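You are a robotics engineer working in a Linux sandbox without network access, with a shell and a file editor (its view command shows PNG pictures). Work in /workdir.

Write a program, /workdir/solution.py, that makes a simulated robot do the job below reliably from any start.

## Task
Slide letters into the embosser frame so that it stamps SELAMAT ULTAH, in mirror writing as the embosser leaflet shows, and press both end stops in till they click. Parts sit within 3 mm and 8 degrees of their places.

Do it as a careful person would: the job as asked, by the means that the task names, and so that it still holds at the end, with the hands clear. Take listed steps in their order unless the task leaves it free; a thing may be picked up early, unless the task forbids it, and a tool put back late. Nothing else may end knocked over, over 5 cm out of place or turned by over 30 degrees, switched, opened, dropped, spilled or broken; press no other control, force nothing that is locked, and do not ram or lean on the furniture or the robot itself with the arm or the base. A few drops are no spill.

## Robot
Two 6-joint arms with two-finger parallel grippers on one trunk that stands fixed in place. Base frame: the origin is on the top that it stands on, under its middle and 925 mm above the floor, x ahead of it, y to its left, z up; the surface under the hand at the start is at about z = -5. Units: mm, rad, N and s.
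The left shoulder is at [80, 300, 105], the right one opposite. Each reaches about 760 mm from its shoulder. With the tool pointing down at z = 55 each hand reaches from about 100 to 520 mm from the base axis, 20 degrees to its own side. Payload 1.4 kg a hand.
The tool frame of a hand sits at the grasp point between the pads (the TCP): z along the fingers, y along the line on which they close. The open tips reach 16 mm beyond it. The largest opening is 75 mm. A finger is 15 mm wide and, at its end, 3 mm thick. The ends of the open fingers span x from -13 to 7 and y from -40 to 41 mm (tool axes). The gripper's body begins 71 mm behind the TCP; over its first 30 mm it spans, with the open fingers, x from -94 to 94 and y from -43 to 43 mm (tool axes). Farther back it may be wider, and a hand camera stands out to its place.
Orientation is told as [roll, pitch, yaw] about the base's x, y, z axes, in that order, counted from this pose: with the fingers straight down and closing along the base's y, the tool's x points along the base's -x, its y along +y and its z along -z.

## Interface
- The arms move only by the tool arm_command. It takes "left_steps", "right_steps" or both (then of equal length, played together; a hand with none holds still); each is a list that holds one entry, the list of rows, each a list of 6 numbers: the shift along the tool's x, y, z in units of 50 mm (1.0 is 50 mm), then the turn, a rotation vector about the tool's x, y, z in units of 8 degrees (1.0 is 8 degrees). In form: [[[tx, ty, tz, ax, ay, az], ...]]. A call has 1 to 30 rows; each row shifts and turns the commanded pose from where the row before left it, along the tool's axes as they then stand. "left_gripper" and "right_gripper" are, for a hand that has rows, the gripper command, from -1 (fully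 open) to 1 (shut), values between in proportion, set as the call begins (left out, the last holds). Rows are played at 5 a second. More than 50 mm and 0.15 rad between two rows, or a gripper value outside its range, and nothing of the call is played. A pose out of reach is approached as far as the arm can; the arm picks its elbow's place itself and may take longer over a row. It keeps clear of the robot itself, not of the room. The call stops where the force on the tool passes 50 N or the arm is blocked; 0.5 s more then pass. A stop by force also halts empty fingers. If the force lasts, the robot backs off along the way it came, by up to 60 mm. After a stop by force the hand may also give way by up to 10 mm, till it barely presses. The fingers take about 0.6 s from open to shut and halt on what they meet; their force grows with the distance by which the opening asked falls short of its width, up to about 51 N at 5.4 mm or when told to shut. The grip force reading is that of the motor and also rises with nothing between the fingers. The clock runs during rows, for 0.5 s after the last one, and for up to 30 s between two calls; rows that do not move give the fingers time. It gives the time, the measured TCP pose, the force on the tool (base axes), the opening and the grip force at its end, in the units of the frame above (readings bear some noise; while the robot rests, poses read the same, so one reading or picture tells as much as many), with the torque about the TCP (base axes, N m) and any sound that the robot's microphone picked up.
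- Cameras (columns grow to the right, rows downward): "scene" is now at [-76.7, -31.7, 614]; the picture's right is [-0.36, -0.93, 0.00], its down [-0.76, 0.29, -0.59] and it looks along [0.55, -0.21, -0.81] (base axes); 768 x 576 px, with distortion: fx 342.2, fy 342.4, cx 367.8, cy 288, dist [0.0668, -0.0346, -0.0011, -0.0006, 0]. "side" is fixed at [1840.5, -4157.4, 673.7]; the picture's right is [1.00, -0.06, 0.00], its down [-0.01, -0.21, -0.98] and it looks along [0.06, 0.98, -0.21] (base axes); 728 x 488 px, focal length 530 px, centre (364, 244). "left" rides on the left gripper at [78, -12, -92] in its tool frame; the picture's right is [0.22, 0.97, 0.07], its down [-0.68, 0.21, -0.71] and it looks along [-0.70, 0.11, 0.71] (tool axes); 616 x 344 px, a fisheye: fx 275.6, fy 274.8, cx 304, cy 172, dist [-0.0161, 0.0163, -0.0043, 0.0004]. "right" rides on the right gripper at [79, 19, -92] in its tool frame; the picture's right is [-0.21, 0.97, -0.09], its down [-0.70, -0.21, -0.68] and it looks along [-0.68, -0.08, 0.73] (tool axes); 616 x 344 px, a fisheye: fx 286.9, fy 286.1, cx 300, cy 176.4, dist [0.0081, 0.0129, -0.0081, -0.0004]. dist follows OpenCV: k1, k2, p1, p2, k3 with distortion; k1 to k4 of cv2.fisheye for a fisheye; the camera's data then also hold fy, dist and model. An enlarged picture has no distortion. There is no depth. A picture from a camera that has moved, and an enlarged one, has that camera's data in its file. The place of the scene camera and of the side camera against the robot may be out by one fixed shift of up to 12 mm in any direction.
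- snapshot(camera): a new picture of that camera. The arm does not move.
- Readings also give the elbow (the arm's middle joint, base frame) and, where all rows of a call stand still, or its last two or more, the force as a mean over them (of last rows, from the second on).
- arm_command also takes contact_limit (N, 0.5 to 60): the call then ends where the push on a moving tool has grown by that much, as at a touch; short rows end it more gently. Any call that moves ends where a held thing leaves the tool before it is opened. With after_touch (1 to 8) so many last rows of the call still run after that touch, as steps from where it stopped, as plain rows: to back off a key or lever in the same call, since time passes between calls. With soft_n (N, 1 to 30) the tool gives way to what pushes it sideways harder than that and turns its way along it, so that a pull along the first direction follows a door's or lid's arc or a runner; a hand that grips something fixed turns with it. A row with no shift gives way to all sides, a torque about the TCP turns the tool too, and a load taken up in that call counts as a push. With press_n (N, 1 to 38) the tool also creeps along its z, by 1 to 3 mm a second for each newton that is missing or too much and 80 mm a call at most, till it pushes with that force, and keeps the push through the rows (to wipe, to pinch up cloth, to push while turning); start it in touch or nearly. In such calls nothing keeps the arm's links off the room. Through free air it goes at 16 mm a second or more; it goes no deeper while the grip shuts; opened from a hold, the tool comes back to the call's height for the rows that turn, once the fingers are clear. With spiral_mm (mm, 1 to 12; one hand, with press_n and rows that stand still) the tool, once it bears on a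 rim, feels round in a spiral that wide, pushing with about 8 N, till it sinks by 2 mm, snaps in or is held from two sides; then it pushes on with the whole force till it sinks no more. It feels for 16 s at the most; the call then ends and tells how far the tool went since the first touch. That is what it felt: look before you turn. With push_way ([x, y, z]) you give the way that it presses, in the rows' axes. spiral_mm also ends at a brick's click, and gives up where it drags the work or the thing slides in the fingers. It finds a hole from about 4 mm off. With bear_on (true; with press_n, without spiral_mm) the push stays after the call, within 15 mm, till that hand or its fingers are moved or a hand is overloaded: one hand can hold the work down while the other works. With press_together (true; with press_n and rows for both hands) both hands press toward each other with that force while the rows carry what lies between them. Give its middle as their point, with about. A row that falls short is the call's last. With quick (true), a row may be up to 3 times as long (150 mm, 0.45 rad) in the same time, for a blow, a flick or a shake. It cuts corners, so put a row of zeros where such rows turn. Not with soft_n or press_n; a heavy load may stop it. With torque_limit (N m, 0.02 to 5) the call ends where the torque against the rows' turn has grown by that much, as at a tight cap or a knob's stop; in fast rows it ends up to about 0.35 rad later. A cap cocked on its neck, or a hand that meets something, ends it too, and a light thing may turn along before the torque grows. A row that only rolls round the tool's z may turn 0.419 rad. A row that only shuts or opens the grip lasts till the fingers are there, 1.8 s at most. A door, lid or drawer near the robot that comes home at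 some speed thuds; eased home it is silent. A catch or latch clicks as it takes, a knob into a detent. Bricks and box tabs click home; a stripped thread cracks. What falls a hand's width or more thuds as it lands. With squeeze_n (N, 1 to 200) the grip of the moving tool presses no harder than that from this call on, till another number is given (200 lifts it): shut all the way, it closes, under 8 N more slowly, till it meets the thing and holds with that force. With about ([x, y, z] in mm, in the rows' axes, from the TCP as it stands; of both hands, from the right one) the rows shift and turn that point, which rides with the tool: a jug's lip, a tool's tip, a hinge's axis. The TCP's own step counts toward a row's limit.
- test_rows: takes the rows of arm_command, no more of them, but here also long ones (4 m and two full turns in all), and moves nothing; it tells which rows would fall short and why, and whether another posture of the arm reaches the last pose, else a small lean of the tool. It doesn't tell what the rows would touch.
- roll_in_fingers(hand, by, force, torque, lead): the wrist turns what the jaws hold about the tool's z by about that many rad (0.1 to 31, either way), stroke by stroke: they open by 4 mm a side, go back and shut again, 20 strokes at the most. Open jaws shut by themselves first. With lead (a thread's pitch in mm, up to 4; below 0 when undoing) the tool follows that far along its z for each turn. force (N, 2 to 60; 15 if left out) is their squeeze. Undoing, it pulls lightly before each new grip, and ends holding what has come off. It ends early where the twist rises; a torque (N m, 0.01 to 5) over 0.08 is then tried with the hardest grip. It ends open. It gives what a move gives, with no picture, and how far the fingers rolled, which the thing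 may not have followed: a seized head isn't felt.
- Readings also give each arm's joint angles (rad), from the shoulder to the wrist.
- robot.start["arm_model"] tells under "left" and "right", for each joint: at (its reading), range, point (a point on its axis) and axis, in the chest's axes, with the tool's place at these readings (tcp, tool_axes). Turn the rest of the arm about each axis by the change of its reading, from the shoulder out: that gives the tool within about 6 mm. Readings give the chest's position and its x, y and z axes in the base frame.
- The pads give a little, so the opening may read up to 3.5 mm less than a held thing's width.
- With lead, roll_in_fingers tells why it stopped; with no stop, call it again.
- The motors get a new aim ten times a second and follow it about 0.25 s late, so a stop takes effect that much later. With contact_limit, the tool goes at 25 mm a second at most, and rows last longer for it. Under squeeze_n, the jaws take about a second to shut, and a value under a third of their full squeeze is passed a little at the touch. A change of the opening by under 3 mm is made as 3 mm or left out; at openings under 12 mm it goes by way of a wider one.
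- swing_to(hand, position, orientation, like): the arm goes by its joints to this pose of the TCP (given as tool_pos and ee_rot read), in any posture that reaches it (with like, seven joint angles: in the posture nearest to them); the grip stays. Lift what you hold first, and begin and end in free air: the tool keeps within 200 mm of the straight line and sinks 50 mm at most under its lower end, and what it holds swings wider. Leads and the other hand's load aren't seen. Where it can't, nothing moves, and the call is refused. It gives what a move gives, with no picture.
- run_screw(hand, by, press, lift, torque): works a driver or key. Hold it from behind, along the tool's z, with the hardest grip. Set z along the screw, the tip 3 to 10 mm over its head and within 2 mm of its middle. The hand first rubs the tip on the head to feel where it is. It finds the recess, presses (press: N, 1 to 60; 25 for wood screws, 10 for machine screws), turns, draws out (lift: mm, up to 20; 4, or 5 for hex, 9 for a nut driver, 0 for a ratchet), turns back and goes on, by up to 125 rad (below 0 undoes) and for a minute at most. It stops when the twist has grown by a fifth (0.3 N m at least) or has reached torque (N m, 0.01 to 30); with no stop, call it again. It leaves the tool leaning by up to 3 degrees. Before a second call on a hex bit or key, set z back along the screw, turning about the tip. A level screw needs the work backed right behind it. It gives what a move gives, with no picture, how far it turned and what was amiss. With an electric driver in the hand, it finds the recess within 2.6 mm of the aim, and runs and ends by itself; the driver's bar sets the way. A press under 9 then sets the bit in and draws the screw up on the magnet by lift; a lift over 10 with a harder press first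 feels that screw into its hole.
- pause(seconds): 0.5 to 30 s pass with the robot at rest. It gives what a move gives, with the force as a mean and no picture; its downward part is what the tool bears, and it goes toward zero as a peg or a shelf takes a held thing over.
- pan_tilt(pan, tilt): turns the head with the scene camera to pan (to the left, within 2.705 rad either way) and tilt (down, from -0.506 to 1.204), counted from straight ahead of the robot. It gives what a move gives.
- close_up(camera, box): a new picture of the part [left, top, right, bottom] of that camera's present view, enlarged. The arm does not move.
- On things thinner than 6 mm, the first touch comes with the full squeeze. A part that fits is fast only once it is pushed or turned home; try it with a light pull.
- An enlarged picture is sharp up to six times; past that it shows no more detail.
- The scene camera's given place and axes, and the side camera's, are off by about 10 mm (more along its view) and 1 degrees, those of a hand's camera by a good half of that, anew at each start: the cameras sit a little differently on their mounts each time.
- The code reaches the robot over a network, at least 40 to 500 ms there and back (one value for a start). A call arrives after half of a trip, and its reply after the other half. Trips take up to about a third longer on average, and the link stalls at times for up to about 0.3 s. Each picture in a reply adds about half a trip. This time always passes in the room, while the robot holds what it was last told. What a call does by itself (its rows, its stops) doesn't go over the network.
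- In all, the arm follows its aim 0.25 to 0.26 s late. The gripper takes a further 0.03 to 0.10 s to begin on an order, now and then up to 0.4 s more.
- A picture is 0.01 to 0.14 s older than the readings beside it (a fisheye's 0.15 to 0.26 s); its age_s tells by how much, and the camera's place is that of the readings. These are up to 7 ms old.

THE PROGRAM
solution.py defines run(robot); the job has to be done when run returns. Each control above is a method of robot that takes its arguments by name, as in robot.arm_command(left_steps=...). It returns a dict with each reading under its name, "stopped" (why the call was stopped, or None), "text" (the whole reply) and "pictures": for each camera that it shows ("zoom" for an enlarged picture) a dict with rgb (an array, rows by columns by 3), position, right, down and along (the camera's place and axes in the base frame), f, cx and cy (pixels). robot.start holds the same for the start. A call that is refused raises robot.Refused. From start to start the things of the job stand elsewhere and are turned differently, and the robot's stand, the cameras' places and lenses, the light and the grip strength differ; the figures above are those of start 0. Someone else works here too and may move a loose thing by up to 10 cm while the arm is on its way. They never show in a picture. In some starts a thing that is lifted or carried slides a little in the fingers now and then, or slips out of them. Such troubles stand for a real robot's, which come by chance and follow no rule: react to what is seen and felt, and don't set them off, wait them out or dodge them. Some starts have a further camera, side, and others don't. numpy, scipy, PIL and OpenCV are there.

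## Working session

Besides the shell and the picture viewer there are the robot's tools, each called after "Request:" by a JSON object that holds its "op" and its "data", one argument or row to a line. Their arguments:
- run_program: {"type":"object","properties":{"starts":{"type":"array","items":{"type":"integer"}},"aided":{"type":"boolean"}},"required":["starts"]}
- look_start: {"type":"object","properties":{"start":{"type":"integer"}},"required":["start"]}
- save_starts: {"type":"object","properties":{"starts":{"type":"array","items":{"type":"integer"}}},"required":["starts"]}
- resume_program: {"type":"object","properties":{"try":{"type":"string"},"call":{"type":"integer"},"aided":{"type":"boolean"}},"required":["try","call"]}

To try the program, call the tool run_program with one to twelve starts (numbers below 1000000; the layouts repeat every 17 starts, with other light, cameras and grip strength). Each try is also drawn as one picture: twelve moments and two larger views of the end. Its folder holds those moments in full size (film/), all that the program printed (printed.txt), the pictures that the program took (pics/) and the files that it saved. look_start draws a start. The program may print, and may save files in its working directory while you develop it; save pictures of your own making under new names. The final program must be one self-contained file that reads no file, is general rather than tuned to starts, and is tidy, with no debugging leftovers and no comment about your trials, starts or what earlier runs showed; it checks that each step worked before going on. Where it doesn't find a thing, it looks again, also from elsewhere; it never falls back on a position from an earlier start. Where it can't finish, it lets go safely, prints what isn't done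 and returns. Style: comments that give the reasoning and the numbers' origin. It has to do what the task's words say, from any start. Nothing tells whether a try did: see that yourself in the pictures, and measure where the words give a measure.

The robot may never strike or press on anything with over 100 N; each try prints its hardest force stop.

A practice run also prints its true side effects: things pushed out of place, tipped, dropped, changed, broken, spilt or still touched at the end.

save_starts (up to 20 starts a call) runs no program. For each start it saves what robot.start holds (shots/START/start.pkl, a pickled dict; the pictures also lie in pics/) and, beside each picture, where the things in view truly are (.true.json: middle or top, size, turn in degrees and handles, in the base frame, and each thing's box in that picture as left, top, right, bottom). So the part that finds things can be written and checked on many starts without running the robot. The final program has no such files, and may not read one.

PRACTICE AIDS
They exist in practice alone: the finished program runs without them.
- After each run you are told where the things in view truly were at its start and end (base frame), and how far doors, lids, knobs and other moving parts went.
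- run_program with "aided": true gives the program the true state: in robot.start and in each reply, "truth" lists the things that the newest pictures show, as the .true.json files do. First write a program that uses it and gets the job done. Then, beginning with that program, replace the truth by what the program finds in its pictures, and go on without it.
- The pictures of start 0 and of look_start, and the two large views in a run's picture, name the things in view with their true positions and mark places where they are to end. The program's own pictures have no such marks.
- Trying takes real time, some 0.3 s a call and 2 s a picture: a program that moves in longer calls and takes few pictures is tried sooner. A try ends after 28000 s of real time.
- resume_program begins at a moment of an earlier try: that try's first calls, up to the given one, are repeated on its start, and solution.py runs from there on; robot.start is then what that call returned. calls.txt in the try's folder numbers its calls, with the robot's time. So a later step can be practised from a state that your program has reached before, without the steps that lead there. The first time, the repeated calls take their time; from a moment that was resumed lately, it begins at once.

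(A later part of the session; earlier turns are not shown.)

```bash
cd /workdir/dev && cat src/p4_board.py src/p5_parts.py
```

```text
# ---------------------------------------------------------------------------------------------
# The board and the frame, on which the arms are calibrated
# ---------------------------------------------------------------------------------------------

def tints(rgb, board_colour):
    """How much redder and bluer than the board colours are, as logarithms of their ratios to
    green. Shade, exposure and a camera's colour cast change these little."""
    ratios = np.log((rgb + 4) / (board_colour + 4))
    return ratios[..., 0] - ratios[..., 1], ratios[..., 2] - ratios[..., 1]


def is_blue(rgb, board_colour):
    red, blue = tints(rgb, board_colour)
    return (red - blue < 0.25) & (red > -0.22)


def is_pink(rgb, board_colour):
    red, blue = tints(rgb, board_colour)
    return (red > 0.3) & (red + blue > 0.05)


def is_teal(rgb, board_colour):
    red, blue = tints(rgb, board_colour)
    return (red < -0.1) & (red + 0.5 * blue < -0.28)


def white_lines(picture):
    """How far thin bright lines on the board's blue stand out, at each pixel."""
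    ground = cv2.morphologyEx(picture.rgb, cv2.MORPH_OPEN, np.ones((11, 11)))
    ridge = cv2.GaussianBlur((picture.rgb - ground)[..., 0], (0, 0), 1.0)
    return np.clip(ridge - 15, 0, None) * is_blue(ground, picture.arm.board_colour)


def level_table(x, y, z):
    """Points on a level grid, with a row for each x and a column for each y."""
    return np.dstack(np.broadcast_arrays(x[:, None], y[None], z))


class Board:
    """Where the board, the frame and the leaflet are, and how large the set is."""

    # x, y, z and yaw of the frame's seat; size across and in height; the frame's play in its seat.
    DOUBT = np.array([100, 100, 8, 0.3, 0.08, 0.12, 1.0, 1.0, 0.01])
    # The task gives 2 to 6 degrees and some millimetres for all errors of an arm together.
    ARM_DOUBT = np.array([0.015, 0.03, 0.03, 0.05, 0.04, 0.05, 12, 8, 5, 0.05, 0.05, 0.05])
    PICTURE_DOUBT = np.repeat([1.0, 0.005], 3)

    def __init__(self, pictures, arms):
        for arm in arms:
            colours = np.vstack([picture.rgb[picture.behind_hand() == 0][::20]
                                 for picture in pictures if picture.arm is arm])
            bluish = colours[(colours[:, 2] > colours[:, 0]) & (colours[:, 2] > 30)]
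            if len(bluish) < 0.05 * len(colours):
                raise Trouble("the board isn't in view")
            arm.board_colour = np.median(bluish, 0)
        values = self._calibrate(pictures, arms, self._guess_place(pictures))
        self.seat, self.frame = self._poses(values)
        self.scale = values[[4, 4, 5]]
        self.middle = self.seat @ shift(y=BOARD_Y * self.scale[Y])
        self.half = BOARD_HALF * self.scale[X]
        self.top = self.seat[Z, 3]
        self.table = self.top - BOARD_THICKNESS * self.scale[Z]
        self.leaflet = self._find_leaflet(pictures)
        self.outline = frame_outline(self.scale)
        self.holder = Solid([(WHITE, prism(rectangle(*half), 0, top) * self.scale)
                             for half, top in ((FRAME_HALF, FRAME_TOP), (HOLDER_HALF, HOLDER_TOP))])
        self.solids = {kind: part_solid(kind, self.scale) for kind in (*STROKES, STOP, BLANK)}

    @staticmethod
    def _guess_place(pictures):
        """The frame is the large pink patch with blue all round it."""
        points = level_table(np.arange(100.0, 620, 5), np.arange(-500.0, 501, 5), FRAME_TOP)
        pink, blue, seen = np.zeros((3, *points.shape[:2]))
        for picture in pictures:
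            colours, shown = picture.colours(points, picture.behind_hand())
            pink += shown * is_pink(colours, picture.arm.board_colour)
            blue += shown * is_blue(colours, picture.arm.board_colour)
            seen += shown
        pink, blue = (cv2.blur(count / np.maximum(seen, 1), cells)
                      for count, cells in ((pink, (34, 16)), (blue, (60, 44))))
        best = np.unravel_index((pink * blue).argmax(), pink.shape)
        if pink[best] < 0.3 or blue[best] < 0.3:
            raise Trouble("the embosser frame isn't in view")
        return points[best][:2]

    @staticmethod
    def _poses(values):
        seat = shift(*values[:3]) @ turn(Z, values[3])
        return seat, seat @ shift(*values[6:8]) @ turn(Z, values[8])

    def _calibrate(self, pictures, arms, place):
        """Fits the board, the arms' errors and a small correction for each picture, all at once, to
        the white line and the frame's outline in all pictures. The frame faces the robot."""
        shapes = border_outline(np.ones(3)), frame_outline(np.ones(3))
        doubt = np.r_[self.DOUBT, np.tile(self.ARM_DOUBT, len(arms)), np.tile(self.PICTURE_DOUBT, len(pictures))]
        guess = np.r_[place, 5.0, -np.pi / 2, 1.0, 1.0, np.zeros(len(doubt) - 6)]
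        values = guess.copy()
        views = [(picture, picture.behind_hand(), (white_lines(picture), None),
                  np.r_[:9, 9 + 12 * arms.index(picture.arm) + np.r_[:12], 9 + 12 * len(arms) + 6 * k + np.r_[:6]])
                 for k, picture in enumerate(pictures)]
        for reach in (130, 90, 60, 40, 25, 25, 16, 10, 6, 4, 2.5, 2):
            terms = []
            for picture, hidden, ridges, own in views:
                # The frame has many edges side by side, so it is left out until the line is close.
                for which in range(2 if reach <= 25 else 1):
                    def pose_for(change):
                        now = values[own] + change
                        tool = picture.arm.true_pose(picture.joints, now[9:21]) @ from_step(now[21:])
                        return inv(tool @ picture.arm.mount) @ self._poses(now)[which] @ np.diag([*now[[4, 4, 5]], 1])

                    edges = Edges(picture, shapes[which], pose_for(0), hidden).search(reach, ridges[which])
                    if len(edges.points):
                        terms.append((own, edges.weights, edges.misses(pose_for(0)), edges.slopes(pose_for, len(own))))
            step = np.zeros(len(values))
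            for narrowing in (1, 1.5, 2, 3):
                matrix, vector = np.diag(doubt ** -2), (guess - values) / doubt ** 2
                for own, found, misses, slopes in terms:
                    weights = found * robust(misses - slopes @ step[own], reach / narrowing) / reach ** 2
                    matrix[np.ix_(own, own)] += slopes.T @ (slopes * weights[:, None])
                    vector[own] += slopes.T @ (weights * misses)
                step = np.linalg.solve(matrix, vector)
            values += step
        if not terms or np.concatenate([(found > 0.25) & (np.abs(off) < 1) for _, found, off, _ in terms]).mean() < 0.55:
            raise Trouble("the board and the frame don't fit the pictures")
        for picture, _, _, own in views:
            picture.arm.errors, picture.correction = values[own[9:21]], values[own[21:]]
        return values[:9]

    def _find_leaflet(self, pictures):
        """The pose of the leaflet's face. Its foot shows as a thin dark line behind the board."""
        edge = self.middle @ shift(0, self.half[Y], self.table - self.top)
        gaps, skews = np.arange(0.0, 110), np.arange(-6, 6.1, 0.5) * DEG
        points = level_table(np.arange(-150.0, 151, 6), gaps, 0.0)
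        dark, seen = np.zeros((2, len(skews), len(gaps)))
        for picture in pictures:
            hidden = picture.behind_hand()
            for k, skew in enumerate(skews):
                colours, shown = picture.colours(apply(edge @ turn(Z, skew), points), hidden)
                line = cv2.morphologyEx(np.log(colours[..., 0] + 4), cv2.MORPH_BLACKHAT, np.ones((1, 15))) > 0.3
                dark[k] += (shown & line & ~is_blue(colours, picture.arm.board_colour)).sum(0)
                seen[k] += shown.sum(0)
        share = dark / (seen + 10) * (gaps > 12)
        skew, gap = np.unravel_index(share.argmax(), share.shape)
        # Where no such line shows, it is safest to take the leaflet to be close behind the board.
        foot = turn(Z, skews[skew]) @ shift(y=gaps[gap] - 4) if share.max() > 0.2 else shift(y=12)
        return edge @ foot @ turn(X, -np.arctan(LEAFLET_LEAN * self.scale[Y] / self.scale[Z]))

    def beyond_edge(self, points):
        """How far outside the board points lie; below 0 they are over it."""
        return (np.abs(apply(inv(self.middle), points)[..., :2]) - self.half).max(-1)

    def floor(self, point):
        return self.top if self.beyond_edge(point) < 0 else self.table

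    def in_channel(self, row, x):
        """The pose, in the frame's axes, of a part that stands in a channel at this nominal x."""
        return shift(*np.array([x, ROW_Y[row], FRAME_TOP - CHANNEL_DEPTH]) * self.scale)


# ---------------------------------------------------------------------------------------------
# Finding the loose parts
# ---------------------------------------------------------------------------------------------

class Part:
    def __init__(self, kind, pose, board):
        self.kind, self.pose, self.solid = kind, pose, board.solids[kind]
        self.size = body_of(kind) * board.scale

    @property
    def middle(self):
        return apply(self.pose, [0, 0, self.size[Z] / 2])

    @property
    def upright(self):
        return self.pose[Z, Z] > 0.9


def resting_poses(kind, board):
    """The ways in which a part can lie on a level face, upright first, each with its middle over
    the origin, and with the yaw after which it looks the same again."""
    solid = board.solids[kind]
    if kind == STOP:
        turns = [(np.eye(4), np.pi), (turn(Y, np.pi / 2), np.pi), (turn(X, np.pi / 2), np.pi)]
    else:
        # On its front or back, a tile rests on the rim of its foot and the top edge of its body.
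        rim, height = ((TILE_FOOT - TILE_BODY) * board.scale)[1:] * [0.5, -1]
        turns = [(np.eye(4), np.pi), (turn(Y, np.pi / 2), 2 * np.pi),
                 (turn(X, np.pi / 2 + np.arctan2(rim, height)), 2 * np.pi)]
    poses = []
    for turned, period in turns:
        pose = turned @ shift(z=-body_of(kind)[Z] * board.scale[Z] / 2)
        poses.append((shift(z=-apply(pose, solid.corners)[:, Z].min()) @ pose, period))
    return poses


def spot_parts(picture, board, known, on_table):
    """The places at which a wide picture shows something of a part's size, other than the known
    parts: on the board, and if asked on the table round it."""
    camera, cell, board_colour = picture.camera, 2.0, picture.arm.board_colour
    things = [(board.holder, board.seat)] + [(part.solid, part.pose) for part in known]
    hidden = picture.behind_hand() | picture.cover([(solid, inv(camera) @ pose) for solid, pose in things], 4)
    reach = np.arange(-300, 301, cell)
    points = level_table(camera[X, 3] + reach, camera[Y, 3] + reach, board.top + TILE_BODY[Z] * board.scale[Z] / 2)
    colours, shown = picture.colours(points, hidden)
    rays = points - place_of(camera)
    beyond = board.beyond_edge(points + rays * (board.top - points[..., 2:]) / rays[..., 2:])
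    # The blue field ends 8 mm inside the board's edge.
    odd = ~is_blue(colours, board_colour) & (beyond < -11)
    # Against rim and table a part is a small patch with sharp edges, less warm in colour than they are.
    red, blue = tints(colours, board_colour)
    warmth = cv2.blur((2 * red - blue).astype(np.float32), (2, 2))
    disc = cv2.getStructuringElement(cv2.MORPH_ELLIPSE, (23, 23))
    sharp = cv2.dilate(cv2.morphologyEx(warmth, cv2.MORPH_GRADIENT, np.ones((3, 3))), np.ones((9, 9))) > 0.2
    patch = (cv2.morphologyEx(warmth, cv2.MORPH_BLACKHAT, disc) > 0.13) & sharp | is_teal(colours, board_colour)
    odd |= (patch & (beyond >= -11) & (beyond < (130 if on_table else 25)) & ~is_blue(colours, board_colour)
            & (colours[..., 1] > 0.8 * board_colour[1]) & (apply(inv(board.leaflet), points)[..., Y] < -15)
            & (points[..., X] > picture.arm.base[X] + 50))      # ahead of the arms' base plates
    odd = cv2.morphologyEx((odd & shown).astype(np.float32), cv2.MORPH_OPEN, np.ones((3, 3)))
    # Flatter than 30 degrees, a view tells too little of where a thing is.
    density = cv2.GaussianBlur(odd, (0, 0), 8 / cell) * (unit(rays)[..., Z] < -0.5)
    places = []
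    while density.max() > 0.45:
        places.append(points[np.unravel_index(density.argmax(), density.shape)])
        density[length(points - places[-1]) < 26] = 0
    return places


def edge_maps(picture, shrink, hidden):
    """For each of twelve directions, how surely an edge runs across it near each pixel of the
    picture made smaller. What is hidden counts as half sure."""
    small = cv2.resize(picture.root, None, fx=shrink, fy=shrink, interpolation=cv2.INTER_AREA)
    along_x, along_y = (cv2.Sobel(small, cv2.CV_32F, *order) / 8 for order in ((1, 0), (0, 1)))
    whole = np.sqrt((along_x ** 2 + along_y ** 2).sum(2)) + 1e-6
    hidden = cv2.resize(hidden, small.shape[1::-1], interpolation=cv2.INTER_NEAREST)
    maps = []
    for angle in np.arange(12) * np.pi / 12:
        slope = length(along_x * np.cos(angle) + along_y * np.sin(angle))
        sure = slope ** 2 / (slope ** 2 + 4.3 ** 2) * (slope / whole) ** 10
        maps.append(cv2.GaussianBlur(np.where(hidden, 0.3, sure).astype(np.float32), (0, 0), 0.6))
    return maps


def likely_poses(picture, board, kind, place, hidden):
    """The few resting poses near a place whose edges match the picture best."""
    view = inv(picture.camera)
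    # At 1.5 pixels a mm, steps of 10 degrees leave no edge more than two pixels off.
    shrink = min(1.0, 1.5 * apply(view, place)[Z] / picture.focal)
    maps = [np.pad(each, 30, constant_values=0.3) for each in edge_maps(picture, shrink, hidden)]
    half, span = TILE_BODY[Z] * board.scale[Z] / 2, np.arange(-22, 23)
    found = []
    for number, (rest, period) in enumerate(resting_poses(kind, board)):
        for yaw in np.arange(0, period - 0.01, 10 * DEG):
            edges = Edges(picture, board.solids[kind], view @ shift(*place) @ shift(z=-half) @ turn(Z, yaw) @ rest)
            ways = (np.arctan2(edges.normals[:, 1], edges.normals[:, 0]) / np.pi * 12).round().astype(int) % 12
            corners = ((edges.pixels + 0.5) * shrink).astype(int) + 30 + span[0]
            score = sum((maps[way][v:v + len(span), u:u + len(span)] for way, (u, v) in zip(ways, corners)),
                        np.zeros((len(span), len(span)))) / (len(ways) + 10)
            v, u = np.unravel_index(score.argmax(), score.shape)
            middle = picture.pixels(apply(view, place)) + span[[u, v]] / shrink
            floor = board.floor(picture.on_level(middle, board.top + half))
            x, y, _ = picture.on_level(middle, floor + half)
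            found.append((score.max(), number, shift(x, y, floor) @ turn(Z, yaw) @ rest))
    found.sort(key=lambda each: -each[0])
    upright = next(each for each in found if each[1] == 0)
    return [upright[2]] + [each[2] for each in found[:4] if each is not upright]


def fit_resting(picture, solid, pose, hidden, reach):
    """As fit, for a part that rests on something level, in base axes."""
    camera = picture.camera
    fitted, share = fit(picture, solid, inv(camera) @ pose, hidden, [3, 3, 2.5, 0.005, 0.005, 0.15], reach,
                        inv(camera) @ shift(*place_of(pose)))
    return camera @ fitted, share


def read_letter(picture, board, pose, hidden, quarter_turns=range(4)):
    """Which letter an upright tile bears, the pose with that letter's way up, and how well it matches."""
    view = inv(picture.camera)
    across = np.linspace(-9, 9, 37) * board.scale[X]
    face = picture.pixels(apply(view @ pose, level_table(across, across, TILE_BODY[Z] * board.scale[Z])))
    shown = picture.inside(face) & (read(hidden, face) == 0)
    # Green parts the brown strokes from the cream face even where gloss makes them pale.
    green = read(picture.rgb, face)[..., 1][shown]
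    if shown.mean() < 0.6:
        return BLANK, pose, 0.0
    dark = -np.log(np.clip(green, *np.percentile(green, [15, 75])) + 4)
    found = []
    for letter, quarters in itertools.product(STROKES, quarter_turns):
        turned = pose @ turn(Z, quarters * np.pi / 2)
        strokes = read(picture.cover([(board.solids[letter], view @ turned)], 0, only=DARK), face)[shown]
        match = unit(strokes - strokes.mean()) @ unit(dark - dark.mean())
        found.append((letter, turned, match))
    return max(found, key=lambda each: each[2])


def identify(picture, board, place):
    """The part that a close-up shows near a place, or None."""
    hidden = picture.behind_hand()
    near = np.arange(-10.0, 11)
    colours, shown = picture.colours(level_table(near, near, 0.0) + place, hidden)
    kind = STOP if (is_teal(colours, picture.arm.board_colour) & shown).sum() > 0.3 * shown.sum() else BLANK
    fits = [fit_resting(picture, board.solids[kind], pose, hidden, 1.5)
            for pose in likely_poses(picture, board, kind, place, hidden)]
    if kind == BLANK:
        letter, pose, match = read_letter(picture, board, fits[0][0], hidden)
        if match > 0.35:
            pose, share = fit_resting(picture, board.solids[letter], pose, hidden, 1.5)
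            again, _, match = read_letter(picture, board, pose, hidden)
            if again == letter and match > 0.68 and share > 0.4:
                return Part(letter, pose, board)
    # The sides of a stop are nearly alike, and one that is still on the board has hardly tumbled.
    favour = 0.1 * (board.beyond_edge(place) < 0)
    pose, share = max(fits, key=lambda each: each[1] + favour * each[0][Z, Z])
    part = Part(kind, pose, board)
    # A few edges of anything would fit a plain block, so all of it has to be in view, and in its colour.
    whole = picture.inside(picture.pixels(apply(inv(picture.camera) @ pose, part.solid.corners))).all()
    colours, shown = picture.colours(level_table(near, near, 0.0) * 0.7 + part.middle, hidden)
    cream = (colours[..., 0] > picture.arm.board_colour[0]) & ~is_blue(colours, picture.arm.board_colour)
    if share > 0.55 and whole and (kind == STOP or not part.upright and (cream & shown).mean() > 0.55):
        return part
    return None
```

```bash
cd /workdir/dev && cat src/p6_plan.py
```

```text
# ---------------------------------------------------------------------------------------------
# Planning
#
# A grip is the tool's pose in a part's axes. To go into the frame a part is held across the
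# channel, with the fingertips just above the lips. Where no arm can take a part that way and
# also reach the frame, it is first put down elsewhere, turned as needed, or stood up.
# ---------------------------------------------------------------------------------------------

HOVER = 25.0                    # a grasp begins and ends this far above the part, where the camera sees all of it
GRIP_HEIGHT = 11.0              # of the fingertips on an upright part, nominal: 4 mm above the channel's lips
OPENING_MARGIN = 11.0           # the fingers open this much wider than a part
# The hand is a cone of about 45 degrees round its fingertips, which limits its tilt.
MAX_TILT = 35 * DEG

# tool is the pose at which the part is grasped; release is where to put it down, if not in the frame.
Plan = namedtuple("Plan", "cost part arm tool grip release", defaults=[None] * 5)


def hand_points(gap):
    """Points on the hand's outside in tool axes, and the extra margin that each should keep."""
    lines = []
    for side in (-1, 1):
        tip, middle, root = ([np.array([x, side * (gap / 2 + outer), z]) for x in (back, front)]
                             for z, back, front, _, outer in FINGER)
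        lines += [tuple(tip), *zip(tip, middle), *zip(middle, root)]
    fingers = np.vstack([sample_lines(lines, 7.0)[0], *(line for line in lines[::5])])
    # The gripper's body as the task gives it; behind that the camera's bracket and the wrist.
    body = np.vstack([np.stack(grid(np.linspace(-94, 94, 9), np.linspace(-43, 43, 5), [-71.0]), 1),
                      np.stack(grid([-94.0, 110], [-50.0, 0, 50], [-105.0, -135]), 1),
                      np.stack(grid([-90.0, 0], [-45.0, 45], [-210.0]), 1)])
    return np.vstack([fingers, body]), np.r_[np.zeros(len(fingers)), np.full(len(body), 5.0)]


def box(pose, x, y, z):
    """An obstacle that spans these ranges in a pose's axes, as its middle's pose and half its size."""
    ranges = np.array([x, y, z], float)
    return pose @ shift(*ranges.mean(1)), np.abs(np.diff(ranges)[:, 0]) / 2


def width_in(part, grip):
    return np.abs(grip[:3, Y]) @ part.size


def grips_for(part, closings, tilts, height):
    """Grips that close along each of these directions of the part, with the hand tilted toward its
    camera by each of these angles and the fingers' lowest corner at this height above the floor."""
    # Toward a tile's letter, the fingers keep off the rims of its foot when it lies on its side.
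    aim = np.array([0, 0, part.size[Z] * (0.5 if part.kind == STOP else 0.65)])
    tips = np.array([(x, 0, FINGER[0][0]) for x in FINGER[0][1:3]])
    grips = []
    for closing, tilt in itertools.product(closings, tilts):
        up = unit(part.pose[Z, :3] - (part.pose[Z, :3] @ closing) * closing)
        grip = np.eye(4)
        grip[:3, :3] = np.stack([np.cross(closing, -up), closing, -up], 1)
        grip = grip @ turn(Y, -tilt)
        grip[:3, 3] = aim - apply(grip, PAD_MIDDLE)
        grip[:3, 3] += up * (height + (part.solid.corners @ up).min() - (apply(grip, tips) @ up).min())
        grips.append(grip)
    return np.array(grips)


class Planner:
    def __init__(self, board, arms, loose):
        self.board, self.arms, self.loose = board, arms, loose

    def obstacles(self, arm, without):
        board, world = self.board, np.eye(4)
        (frame_x, frame_y), (holder_x, holder_y) = FRAME_HALF * board.scale[X], HOLDER_HALF * board.scale[X]
        filled = (FRAME_TOP - CHANNEL_DEPTH + LETTER_TOP) * board.scale[Z]
        boxes = [box(world, (-2000, 2000), (-2000, 2000), (-500, board.table)),
                 box(board.middle, (-board.half[X], board.half[X]), (-board.half[Y], board.half[Y]), (-100, 0)),
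                 box(board.seat, (-holder_x, holder_x), (-holder_y, holder_y), (-100, HOLDER_TOP * board.scale[Z])),
                 box(board.seat, (-frame_x, frame_x), (-frame_y, frame_y), (-100, filled)),
                 box(board.leaflet, (-330, 330), (0, 300), (-50, 330)),
                 box(world, (-100, 65), (-65, 65), (-100, 700))]        # the scene camera's post
        for other in self.arms:
            base = shift(*(other.base + other.errors[6:9])[:2])
            boxes.append(box(base, (-100, 40), (-110, 110), (-100, 20)))
            # The other arm is parked, with its hand in front of its base.
            boxes.append(box(base, (-100, 50), (-50, 50), (-100, 150)) if other is arm
                         else box(base, (-200, 240), (-60, 60), (90, 600)))
            # Bottles and boxes may stand beyond the board's ends, outside the arms' own lanes.
            side = np.sign(other.base[Y])
            end = max(side * board.middle[Y, 3] + board.half[X] + 75, 380)
            boxes.append(box(world, (-2000, 2000), (side * end, side * 2000), (-100, 400)))
        for part in self.loose:
            if part is not without:
                low, high = part.solid.corners.min(0), part.solid.corners.max(0)
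                boxes.append(box(part.pose, *zip(low, high)))
        return boxes

    def distance(self, arm, points, without=None):
        """From points to the nearest obstacle."""
        return np.min([(np.abs((points - place_of(pose)) @ pose[:3, :3]) - half).max(-1)
                       for pose, half in self.obstacles(arm, without)], 0)

    def clearance(self, arm, tools, gap, without=None):
        points, margins = hand_points(gap)
        return (self.distance(arm, apply(tools, points), without) - margins).min(-1)

    def cost(self, arm, tools, gap, without=None, lifted=False):
        """How awkward it is to come down to these tool poses; infinite where it can't be done."""
        hovers = shift(z=HOVER) @ tools
        leeway = np.minimum(arm.leeway(tools), arm.leeway(hovers))
        clear = np.zeros(leeway.shape)
        clear[leeway > 0] = self.clearance(arm, (hovers if lifted else tools)[leeway > 0], gap, without)
        cost = 10 * np.maximum(0.2 - leeway, 0) + 0.5 * np.maximum(5 - clear, 0)
        return np.where((leeway > 0) & (clear > 1), cost, np.inf)

    def frame_grips(self, part, places):
        """For each arm, the grips on an upright part with which it reaches these poses in the frame:
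        as they are at the grasp, as they count at the frame, and their costs."""
        tilts = np.arange(0, 29, 4) * DEG
        grips = grips_for(part, [np.eye(3)[Y], -np.eye(3)[Y]], tilts, GRIP_HEIGHT * self.board.scale[Z])
        # At 12 degrees the wrist is right above the part, so a push doesn't bend it aside.
        tilt_cost = np.tile(((tilts - 12 * DEG) / (14 * DEG)) ** 2, 2)
        for arm in self.arms:
            tools = np.array(places)[:, None] @ grips
            costs = self.cost(arm, tools, part.size[Y], lifted=True).max(0)
            # The joints need some leeway to press, and the gripper's body has to clear the set letters.
            good = (costs < 1.0) & (tools[..., Z, Z] < -np.cos(32 * DEG)).all(0)
            for yaw in (0, np.pi) if part.kind in SAME_HALF_TURNED else (0,):
                yield arm, turn(Z, yaw) @ grips[good], grips[good], (costs + tilt_cost)[good]

    def direct(self, part, places):
        """The best way to take a part straight to these poses in the frame."""
        best = Plan(np.inf)
        for arm, at_grasp, grips, costs in self.frame_grips(part, places) if part.upright else ():
            tools = part.pose @ at_grasp
            costs = costs + self.cost(arm, tools, part.size[Y] + OPENING_MARGIN, part) + self.detour(arm, tools)
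            if costs.min(initial=np.inf) < best.cost:
                best = Plan(costs.min(), part, arm, tools[costs.argmin()], grips[costs.argmin()])
        return best

    @staticmethod
    def detour(arm, tools):
        """A small cost for leaving the arm's present posture, so that equal plans don't take turns."""
        return 0.7 * np.minimum(np.abs(arm.joints_for(shift(z=HOVER) @ tools) - arm.joints).max(-1) / 0.3, 1)

    def free_spots(self, part):
        """Some places on the board with room round them, the nearer to the robot's midline the better."""
        board = self.board
        x, y = grid(*(np.arange(45 - half, half - 45, 10) for half in board.half))
        spots = apply(board.middle, np.stack([x, y, 0 * x], 1))
        room = (np.abs(apply(inv(board.seat), spots)[:, :2]) - HOLDER_HALF * board.scale[X]).max(1)
        for other in self.loose:
            if other is not part:
                room = np.minimum(room, length(spots - place_of(other.pose)) - 15)
        merit = np.minimum(room, 45) - 0.12 * length(spots[:, :2] - [300, 0]) - 100 * (room < 24)
        chosen = []
        for _ in range(10):
            chosen.append(spots[merit.argmax()])
            merit[length(spots - chosen[-1]) < 45] = -np.inf
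        return np.array(chosen)

    @staticmethod
    def loose_grips(part, tilts):
        """Grips on any two opposite faces of a part that stand about upright."""
        closings = [way for way in (*np.eye(3), *-np.eye(3)) if abs(part.pose[Z, :3] @ way) < 0.35]
        return grips_for(part, closings, tilts, part.size[Z] / 2 if part.upright else 6.0)

    def raising_grips(self, part):
        """The grips with which a lying part can be stood up: tilted as far as can be toward its top."""
        grips = self.loose_grips(part, [-MAX_TILT, MAX_TILT])
        return grips[(np.abs(grips[:, Z, Y]) < 0.5) & (grips[:, Z, Z] < -0.2)]

    def indirect(self, part, places):
        """The best way to put a part down so that it is a step nearer to going into the frame."""
        spots = shift(*self.free_spots(part).T)[:, None] @ turn(Z, np.arange(0, 360, 20) * DEG)
        spots = spots.reshape(-1, 4, 4)
        standing = Part(part.kind, np.eye(4), self.board)
        gap = part.size.max() + OPENING_MARGIN

        def resting(turned):
            middle = apply(turned, [0, 0, part.size[Z] / 2])
            return spots @ shift(*-middle[:2], -apply(turned, part.solid.corners)[:, Z].min()) @ turned

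        def next_cost(poses, choices):
            costs = [(extra + self.cost(arm, poses[:, None] @ grips, gap, part)).min(1, initial=np.inf)
                     for arm, grips, _, extra in choices]
            # Where no next step is in reach, coming nearer to the middle is a step too.
            return np.minimum(np.min(costs, 0), 8 + length(place_of(poses)[:, :2] - [300, 0]) / 50)

        to_frame = next_cost(spots, self.frame_grips(standing, places))
        grips = self.loose_grips(part, np.linspace(-MAX_TILT, MAX_TILT, 11))
        if part.upright:
            options = [(grips, lambda _: spots, to_frame)]
        else:
            def raised(grip):
                # Tilted as far the other way, the hand leaves it within 35 degrees of upright,
                # from where it falls onto its foot.
                tilt = np.arctan2(grip[Z, X], -grip[Z, Z])
                return resting(grip @ turn(Y, np.sign(tilt) * MAX_TILT - tilt) @ inv(grip))

            lying, raising = resting(part.pose), self.raising_grips(part)
            options = [(raising, raised, to_frame),
                       (grips, lambda _: lying, 14 + next_cost(lying, [(arm, raising, None, 0) for arm in self.arms]))]
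        best = Plan(np.inf)
        for arm, (grips, releases_for, later) in itertools.product(self.arms, options):
            tools = part.pose @ grips
            gaps = [width_in(part, grip) + OPENING_MARGIN for grip in grips]
            picks = np.array([self.cost(arm, tool[None], opening, part)[0] for tool, opening in zip(tools, gaps)])
            picks += self.detour(arm, tools) + 4 * (1 + tools[:, Z, Z]) + np.abs(grips[:, Z, Y])
            for k in np.argsort(picks)[:12]:
                if picks[k] + later.min() < best.cost:
                    releases = releases_for(grips[k])
                    costs = picks[k] + self.cost(arm, releases @ grips[k], gaps[k], part) + later
                    if costs.min() < best.cost:
                        best = Plan(costs.min(), part, arm, tools[k], grips[k], releases[costs.argmin()])
        return best

    def pusher(self, start, end):
        """The arm, and the tool's pose from the point of touch, for the shut fingers to push along
        the x of two poses from one to the other. Only their tips may touch, as a tile that is
        pushed high up tips and jams."""
        yaws, leans, rolls = grid(np.arange(0, 360, 30) * DEG, np.arange(0, 29, 4) * DEG, np.arange(-8, 25, 8) * DEG)
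        tools = turn(X, rolls) @ turn(Y, -leans) @ turn(Z, yaws) @ FINGERS_DOWN
        tips, shanks = (apply(tools, [(x, y, z) for x in (back, front) for y in (-outer, outer)])
                        for z, back, front, _, outer in FINGER[:2])
        lead = tips[..., X].max(1)
        touching = tips[..., X] > lead[:, None] - 0.5
        touch = (tips * touching[..., None]).sum(1) / touching.sum(1)[:, None]
        lowest = tips[..., Z].min(1)
        tools = shift(-lead, -touch[:, Y], -lowest) @ tools
        good = (shanks[..., X].max(1) < lead - 0.8) & (tools[:, Z, Z] < -np.cos(30 * DEG))
        tools, own_cost = tools[good], (0.3 * (touch[:, Z] - lowest) + 5 * (1 + tools[:, Z, Z]))[good]
        costs = np.array([self.cost(arm, np.array([start, end])[:, None] @ tools, 0, lifted=True).max(0) + own_cost
                          + 0.3 * np.abs(arm.joints_for(start @ tools) - arm.joints).max(1)
                          + length(place_of(arm.tool) - place_of(start)) / 300 for arm in self.arms])
        which, best = np.unravel_index(costs.argmin(), costs.shape)
        if np.isinf(costs.min()):
            raise Trouble("no arm reaches along the channel")
        return self.arms[which], tools[best]

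    def route(self, arm, goal):
        """A path for the joints to a goal, with the hand and what it holds above the filled frame."""
        board = self.board
        # A held part hangs up to 12 mm under the fingertips; 14 mm more allow for the arm's lag.
        height = board.top + (FRAME_TOP - CHANNEL_DEPTH + LETTER_TOP) * board.scale[Z] + 26
        points = hand_points(arm.gap)[0]
        share = np.linspace(0, 1, 25)[:, None]
        routes = []
        # Folding the arm on the way keeps the hand off the leaflet; stretching it, off the robot.
        for fold in (0, 0.15, -0.15, 0.3, -0.3, 0.5):
            path = arm.joints + share * (goal - arm.joints) + 4 * share * (1 - share) * fold * np.array([0, -1, 1.3, -0.3, 0, 0])
            for _ in range(4):
                # Leaning the shoulder back lifts the hand without taking any joint nearer to its end.
                tools = arm.true_pose(path)
                low = np.maximum(height - apply(tools, points)[..., Z].min(1), 0)
                path[:, 1] -= low / np.maximum(length(place_of(tools) - arm.base), 150)
            path = np.clip(path, JOINT_LOW, JOINT_HIGH)
            routes.append((min(self.clearance(arm, arm.true_pose(path[2:-2]), arm.gap).min(), 12), path))
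            if routes[-1][0] >= 12:
                break
        path = np.vstack([arm.joints, max(routes, key=lambda each: each[0])[1], goal])
        # Rows of at most 30 mm and 0.12 rad, shorter at both ends so that the soft arm doesn't overshoot.
        tools = arm.true_pose(path)
        steps = np.array([to_step(step) for step in inv(tools[:-1]) @ tools[1:]])
        rows = np.r_[0, np.cumsum(np.maximum(length(steps[:, :3]) / 30, length(steps[:, 3:]) / 0.12)
                                  * np.r_[2, np.ones(len(steps) - 2), 2] + 1e-6)]
        marks = np.linspace(0, rows[-1], int(rows[-1]) + 2)[1:]
        return list(np.stack([np.interp(marks, rows, joint) for joint in path.T], 1))
```

```bash
cd /workdir/dev && cat src/p7_job.py src/p8_set.py
```

```text
# ---------------------------------------------------------------------------------------------
# Fetching parts
# ---------------------------------------------------------------------------------------------

# Tool poses for the right arm, mirrored for the left, as x, y, z, yaw and tilt in degrees. They lie
# between the arms' lanes, which is free at any start, and vary each joint enough to calibrate it.
SURVEY = [(300, -250, 130, -40, 0), (370, -200, 110, 30, 10), (300, -150, 130, 115, 0), (340, -50, 110, 80, 18),
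          (250, -50, 130, 35, 0), (370, -80, 115, -10, 12)]
PARKED = (215, -300, 128, 0, 0)


def posture(arm, x, y, z, yaw, tilt):
    side = -np.sign(arm.base[Y])
    pose = shift(x, side * y, z) @ turn(Z, side * yaw * DEG) @ FINGERS_DOWN @ turn(Y, -tilt * DEG)
    return np.clip(arm.solve(pose), JOINT_LOW, JOINT_HIGH)


def survey(arm):
    """Calibrates an arm's camera, takes it over the board and parks it. Returns the pictures."""
    arm.find_command()
    mounted = arm.calibrate_mount()
    pictures = [arm.look_around()]
    for view in (*SURVEY, PARKED):
        goal = posture(arm, *view)
        arm.follow(list(np.linspace(arm.joints, goal, int(np.abs(goal - arm.joints).max() / 0.11) + 2)[1:]), rest=2)
        mounted = mounted or arm.calibrate_mount()
        pictures.append(arm.look_around())
    if not mounted:
        raise Trouble(f"the {arm.name} camera doesn't show its fingers")
    return pictures


class Bench:
    """Keeps track of the loose parts and fetches them. One arm works at a time; the other is parked."""

    def __init__(self, board, arms):
        self.board, self.arms, self.loose = board, arms, []
        self.planner = Planner(board, arms, self.loose)
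        self.working, self.carried, self.searches = None, None, 0

    def travel(self, arm, joints):
        if self.working is not arm:
            self.park()
        self.working, joints = arm, np.clip(joints, JOINT_LOW, JOINT_HIGH)
        step = to_step(inv(arm.tool) @ arm.true_pose(joints))
        if length(step[:3]) < 20 and length(step[3:]) < 0.25:
            arm.move(arm.true_pose(joints))
        else:
            arm.follow(self.planner.route(arm, joints), rest=2)

    def park(self):
        if self.working:
            self.travel(self.working, posture(self.working, *PARKED))
        self.working = None

    def note(self, part):
        """Enters a part just seen, in place of whatever was believed to be there."""
        self.loose[:] = [other for other in self.loose if length(other.middle - part.middle) > 15] + [part]

    def scan(self, arm, on_table):
        """Identifies all that is new in the view of a hand."""
        wide = arm.look_around()
        eye, new = place_of(wide.camera), []
        for place in spot_parts(wide, self.board, self.loose, on_table)[:14]:
            if all(length(np.cross(part.middle - eye, unit(place - eye))) > 18 for part in new):
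                part = identify(arm.look_at(place, 100), self.board, place)
                if part:
                    new.append(part)
                    self.note(part)

    def view_of(self, point, yaw):
        """The nearer arm, and a posture in which its camera looks down on a point, turned by about
        this yaw from the arm's heading."""
        arm = min(self.arms, key=lambda each: length(point - each.base))
        heading = np.arctan2(*(point - arm.base)[1::-1])
        radii, heights, yaws, tilts = grid(np.arange(180, 560, 30), [100, 128], yaw * np.array([0, 0.5, 1]),
                                           np.arange(0, 31, 10) * DEG)
        tools = (shift(*arm.base[:2]) @ turn(Z, heading) @ shift(radii, 0, heights) @ turn(Z, yaws)
                 @ FINGERS_DOWN @ turn(Y, -tilts))
        # The best view is 15 degrees ahead of the tool's z, well clear of the fingers.
        rays = unit(apply(inv(tools), point) - place_of(arm.mount))
        costs = (length(rays - [-0.26, 0, 0.97]) + 0.3 * np.abs(yaws - yaw) + 0.5 * tilts - heights / 500
                 + 10 * (arm.leeway(tools) < 0) + np.maximum(15 - self.planner.clearance(arm, tools, arm.gap), 0))
        return arm, arm.joints_for(tools[costs.argmin()])

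    def search(self, wanted):
        """Looks the board over until the wanted parts are known. Each search looks from other sides
        than the last. The first takes in all of the board, the others also the table round it."""
        yaw, spread = ((0.0, 0.55), (0.0, 1.05), (1.3, 0.9), (-1.3, 0.9))[self.searches % 4]
        views = [(x, y * spread) for k, x in enumerate((0.8, 0.27, -0.27, -0.8)) for y in ((-1, 1), (1, -1))[k % 2]]
        if self.working and self.working.base[Y] > 0:
            views.reverse()
        self.searches += 1
        for view in views:
            known = Counter(part.kind for part in self.loose)
            if self.searches > 1 and sum((Counter(wanted) - known).values()) <= known[BLANK]:
                return
            arm, joints = self.view_of(apply(self.board.middle, [*(view * self.board.half), 0]), yaw)
            self.travel(arm, joints)
            self.scan(arm, on_table=self.searches > 1)

    def plan(self, kind, places):
        """The next move toward having a part of this kind at these poses in the frame."""
        for _ in range(5):
            # A tile on its side may be the missing letter.
            for sought in (kind,) if kind == STOP else (kind, BLANK):
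                parts = [part for part in self.loose if part.kind == sought]
                best = min([self.planner.direct(part, places) for part in parts] + [Plan(np.inf)], key=lambda plan: plan.cost)
                if best.cost > 4:
                    for plan in (self.planner.indirect(part, places) for part in parts):
                        best = plan if plan.cost + 3 * (best.release is None) < best.cost else best
                if best.arm:
                    return best
            self.loose[:] = [part for part in self.loose if part.kind not in (kind, BLANK)]
            self.search([kind])
        raise Trouble(f"no {kind} is to be found within reach")

    def fetch(self, kind, places):
        """Picks up a part so that it can go to these poses. Returns the plan by which it is held."""
        seen = None
        for _ in range(30):
            plan = self.plan(kind, places)
            arm, hover = plan.arm, shift(z=HOVER) @ plan.tool
            step = to_step(inv(arm.tool) @ hover)
            if plan.part is not seen or length(step[:3]) > 15 or length(step[3:]) > 0.2:
                # The part may have been moved since it was seen, so the grasp is planned anew on a last look.
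                self.travel(arm, arm.joints_for(hover))
                arm.set_gap(width_in(plan.part, plan.grip) + OPENING_MARGIN)
                seen = self.look_again(arm, plan.part)
                continue
            seen = None
            self.pick(plan)
            if plan.release is None:
                return plan
            self.put_down(plan)
        raise Trouble(f"the {kind} can't be brought into a grip for the frame")

    def look_again(self, arm, part):
        """Replaces what is believed of a part by what is seen in its place. Returns that, if anything."""
        self.loose[:] = [other for other in self.loose if other is not part]
        seen = identify(arm.look_at(part.middle, 100), self.board, part.middle)
        if seen:
            self.note(seen)
        else:
            self.scan(arm, on_table=True)
        return seen

    def pick(self, plan):
        arm, width = plan.arm, width_in(plan.part, plan.grip)
        hover = shift(z=HOVER) @ plan.tool
        if length(place_of(arm.tool) - place_of(hover)) > 4:
            arm.move(hover)
        arm.settle(plan.tool, 2.0, 1.0)
        self.loose.remove(plan.part)
        self.carried = plan
        arm.set_gap(0)
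        arm.rise(HOVER)
        if not width - 5 < arm.gap < width + 4:
            raise Trouble(f"the fingers hold {arm.gap:.1f} mm, not the {plan.part.kind}'s {width:.1f}")

    @staticmethod
    def in_hand(picture, plan):
        """The grip in which a part is truly held, or None if it isn't seen. It can only slide and
        turn along the pads."""
        tool, hidden = inv(plan.arm.mount), picture.behind_hand()
        pads, best = tool @ shift(*PAD_MIDDLE), (None, 0.45)
        for down, angle in itertools.product((0, 4), (0, 0.25, -0.25)):
            guess = pads @ shift(z=down) @ turn(Y, angle) @ shift(*-PAD_MIDDLE) @ inv(plan.grip)
            pose, share = fit(picture, plan.part.solid, guess, hidden, [2.5, 0.5, 2.5, 0.015, 0.15, 0.015], 4.0, pads)
            if share > best[1]:
                best = inv(pose) @ tool, share
            if share > 0.75:
                break
        return best[0]

    def release(self):
        plan, self.carried = self.carried, None
        plan.arm.let_go(plan.arm.gap + OPENING_MARGIN)
        plan.arm.rise(HOVER)

    def put_down(self, plan):
        arm, corners = plan.arm, plan.part.solid.corners
        tool = plan.release @ plan.grip
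        self.travel(arm, arm.joints_for(shift(z=HOVER) @ tool))
        grip = self.in_hand(arm.look(FINGERTIPS, 0.35), plan)
        held = inv(plan.grip if grip is None else grip)
        tool = shift(z=apply(plan.release, corners)[:, Z].min() - apply(tool @ held, corners)[:, Z].min()) @ tool
        arm.move(tool, speed=60, free=False)
        self.release()
        self.look_again(arm, Part(plan.part.kind, tool @ held, self.board))

    def recover(self):
        """After a trouble: frees the working hand, puts what it still holds back, and looks round."""
        arm, plan = self.working, self.carried
        if arm is None:
            return
        arm.find_command()
        arm.rise(HOVER)
        if plan and arm.holding:
            self.put_down(plan._replace(release=plan.tool @ inv(plan.grip)))
        self.carried = None
        self.scan(arm, on_table=True)


# ---------------------------------------------------------------------------------------------
# Setting the parts in the frame
# ---------------------------------------------------------------------------------------------

# Leaning like this, a part dips its near edge 4 mm into the pocket before its underside meets the far rim.
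LEAN = turn(X, 10 * DEG)


class Setter:
    """Puts parts into the frame. Places in the frame are poses in its axes. The frame has 2 mm of
    play in its seat and each posture bends an arm differently, so it is sighted anew for each step."""

    def __init__(self, arms):
        self.arms, self.seated = arms, []
        self.board = self.bench = None

    def get_bearings(self):
        if self.bench:
            self.bench.park()
        self.board = Board([picture for arm in self.arms for picture in survey(arm)], self.arms)
        self.bench = Bench(self.board, self.arms)
        self.bench.search([])

    @property
    def depth(self):
        return CHANNEL_DEPTH * self.board.scale[Z]

    def sight_frame(self, picture, kind, pose):
        """The frame's pose as a picture shows it, past the seated parts and one more at this pose."""
        board, view = self.board, inv(picture.camera)
        parts = [(kind, pose)] + [(other, board.frame @ place) for other, place in self.seated]
        hidden = picture.behind_hand() | picture.cover([(board.solids[k], view @ at) for k, at in parts], picture.focal / 50)
        frame, share = max((fit(picture, board.outline, view @ board.frame @ shift(x, y), hidden,
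                                [3, 3, 3, 0.008, 0.008, 0.008], 3.0)
                            for x, y in itertools.product((0, -4.5, 4.5), repeat=2)), key=lambda found: found[1])
        if share < 0.7:
            raise Trouble("the frame isn't seen in its place")
        return picture.camera @ frame

    def sight_held(self, plan):
        """The frame's pose, and the plan with the grip as it is now: a part may slide in the fingers."""
        picture = plan.arm.look([0, 0, 35], 0.5)
        grip = self.bench.in_hand(picture, plan) if plan.arm.holding else None
        if grip is None:
            raise Trouble(f"the {plan.part.kind} isn't in the fingers as it was grasped")
        return self.sight_frame(picture, plan.part.kind, picture.tool @ inv(grip)), plan._replace(grip=grip)

    def sight_part(self, arm, kind, place, span=0.0):
        """The frame's pose, and how far beyond a place a part stands on the channel's floor. It is
        looked for up to span mm short of that place."""
        board = self.board
        picture = arm.look_at(apply(board.frame @ place, [-span / 2, 0, 10]), 150 + span)
        frame = self.sight_frame(picture, kind, board.frame @ place)
        view, hidden = inv(picture.camera) @ frame @ place, picture.behind_hand()
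        top = np.array([0, 0, body_of(kind)[Z] * board.scale[Z]])
        upper = board.solids[kind].above(self.depth + 1)
        pose, share = max((fit(picture, upper, view @ shift(-x, 0, z), hidden, [3, 1, 2, 0.02, 0.02, 0.05], 3.0)
                           for x, z in itertools.product(np.arange(0, span + 5, 4), (0, self.depth))),
                          key=lambda found: found[1])
        # The way to the part's top is seen far better than its distance, which the floor gives.
        eye, seen = place_of(inv(view)), apply(inv(view) @ pose, top)
        x, y, _ = eye + (seen - eye) * (top - eye)[Z] / (seen - eye)[Z]
        if share < 0.55 or abs(y) > 2 or (seen - top)[Z] > 0.6 * self.depth or length(to_step(inv(view) @ pose)[3:]) > 7 * DEG:
            raise Trouble(f"the {kind} isn't seen standing in the channel")
        return frame, x

    def drop_in(self, plan, pocket):
        """Stands the held part in a pocket. The arm can't hit half a millimetre, so the part is
        dipped in leaning, drawn into the pocket's near left corner, and righted as it goes down."""
        arm, depth = plan.arm, self.depth
        # It comes down 3 mm to the left, clear of the letter beside an end stop's pocket.
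        above = pocket @ shift(-3, 3.5, depth + 5.5) @ LEAN
        self.bench.travel(arm, arm.joints_for(shift(z=16) @ self.board.frame @ above @ plan.grip))
        frame, plan = self.sight_held(plan)
        for _ in range(5):
            arm.move(frame @ above @ plan.grip, speed=50)
            frame, plan = self.sight_held(plan)

            def tool(x, y, z, lean=np.eye(4), force=(0, 0, 0)):
                return arm.pressing(frame @ pocket @ shift(x, y, z) @ lean @ plan.grip, frame[:3, :3] @ force)

            # Its middle is 1.7 mm under the rim at the touch; 2.3 mm more make sure of that.
            arm.move(tool(2, 3.5, depth + 4.5, LEAN), tool(2, 3.5, depth - 4, LEAN), speed=30, free=False)
            touch = (inv(frame @ pocket) @ arm.tool @ inv(plan.grip))[Z, 3]
            # The whole board slides from about 5 N on, so these pushes stay well under that.
            arm.move(tool(-1, 2, touch, LEAN, (-1.5, -0.5, -0.3)), tool(-1, 0, touch, LEAN, (-1, -1.5, -0.3)),
                     tool(-1, 0, touch - 2, force=(-0.7, -0.7, -0.3)), tool(0, 0, 0, force=(-0.3, -0.3, -3)),
                     tool(0, 0, 0, force=(0, 0, -1)), speed=30, free=False)
            frame, plan = self.sight_held(plan)
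            _, y, z = place_of(inv(frame @ pocket) @ arm.tool @ inv(plan.grip))
            if abs(y) < 1.5 and z < 0.6 * depth:
                self.bench.release()
                return
            arm.rise(4.0)
        raise Trouble(f"the {plan.part.kind} doesn't go into the pocket")

    def slide(self, kind, pocket, home):
        """Pushes a tile from the pocket to its place with the shut fingertips. Held in the fingers
        it would wedge under the lips, as the soft wrist gives way."""
        board, way = self.board, (home - pocket)[X, 3]
        behind = home @ shift(-TILE_BODY[X] * board.scale[X] / 2, 0, self.depth + 4)
        x = -way
        for _ in range(4):
            arm, pusher = self.bench.planner.pusher(board.frame @ behind @ shift(x - 8), board.frame @ behind)
            self.bench.travel(arm, arm.joints_for(board.frame @ behind @ shift(x - 8, 0, HOVER) @ pusher))
            arm.set_gap(0)
            frame, beyond = self.sight_part(arm, kind, home @ shift(x))
            x += beyond

            def tool(along, up=0.0):
                return frame @ behind @ shift(along, 0, up) @ pusher

            arm.settle(tool(x - 7), 3.0, 1.5)
            # In stages, so that a tile that sticks is noticed before the board is dragged along.
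            for goal in np.linspace(x, 0, int(abs(x) / 25) + 2)[1:]:
                arm.move(tool(goal), speed=60, rest=0, free=False)
                x = (inv(frame @ behind) @ arm.tool @ inv(pusher))[X, 3]
                if x < goal - 8:
                    break
            arm.move(arm.pressing(tool(x), 1.5 * frame[:3, X]), speed=30, free=False)
            arm.move(tool(x - 6), tool(x - 10, HOVER), speed=60, free=False)
            x += self.sight_part(arm, kind, home @ shift(x))[1]
            if x > -1.3:
                return
        raise Trouble(f"the {kind} sticks {-x:.0f} mm short of its place")

    def press(self, plan, pocket):
        """Presses the end stop that stands in a pocket home with the shut fingertips, till it clicks."""
        arm = plan.arm
        arm.set_gap(0)
        frame, _ = self.sight_part(arm, STOP, pocket)
        tool = frame @ pocket @ plan.grip
        corner = min(apply(tool, [(x, 0, FINGER[0][0]) for x in FINGER[0][1:3]]), key=lambda point: point[Z])
        tool = shift(*apply(frame @ pocket, [0, 0, plan.part.size[Z]]) - corner) @ tool
        arm.settle(shift(z=6) @ tool, 2.0, 2.0)
        arm.move(shift(z=-1) @ tool, speed=30, free=False)
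        touch, clicked = arm.tool, arm.heard_click()
        # Push fits take up to about 25 N; the robot stops at 50.
        for force in (12, 22, 32, 42):
            if not clicked:
                arm.move(arm.pressing(touch, [0, 0, -force]), speed=50, rest=2, free=False)
                clicked = arm.heard_click()
        arm.move(touch, shift(z=HOVER) @ touch, speed=60, free=False)
        if not clicked:
            raise Trouble("the end stop doesn't click")
        self.sight_part(arm, STOP, pocket)

    def set_part(self, row, number, kind):
        board = self.board
        pocket = board.in_channel(row, ROW_START[row] + POCKET[X] / 2)
        home = pocket if kind == STOP else board.in_channel(row, ROW_END[row] - TILE_BODY[X] * (number + 0.5))
        plan = self.bench.fetch(kind, [board.frame @ pocket, board.frame @ pocket @ LEAN])
        self.drop_in(plan, pocket)
        if kind == STOP:
            self.press(plan, pocket)
        else:
            self.slide(kind, pocket, home)
        self.seated.append((kind, home))


def run(robot):
    setter = Setter([Arm(robot, name) for name in ("right", "left")])
    setter.get_bearings()
    for row, word in enumerate(ROWS):
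        for number, kind in enumerate((*word, STOP)):
            for attempt in range(3):
                try:
                    if attempt:
                        setter.bench.recover()
                    setter.set_part(row, number, kind)
                    break
                except (Trouble, robot.Refused) as trouble:
                    print(trouble)
                    if "channel" in str(trouble) or "reach" in str(trouble):
                        return
            else:
                return
    setter.bench.park()
    print("done")
```

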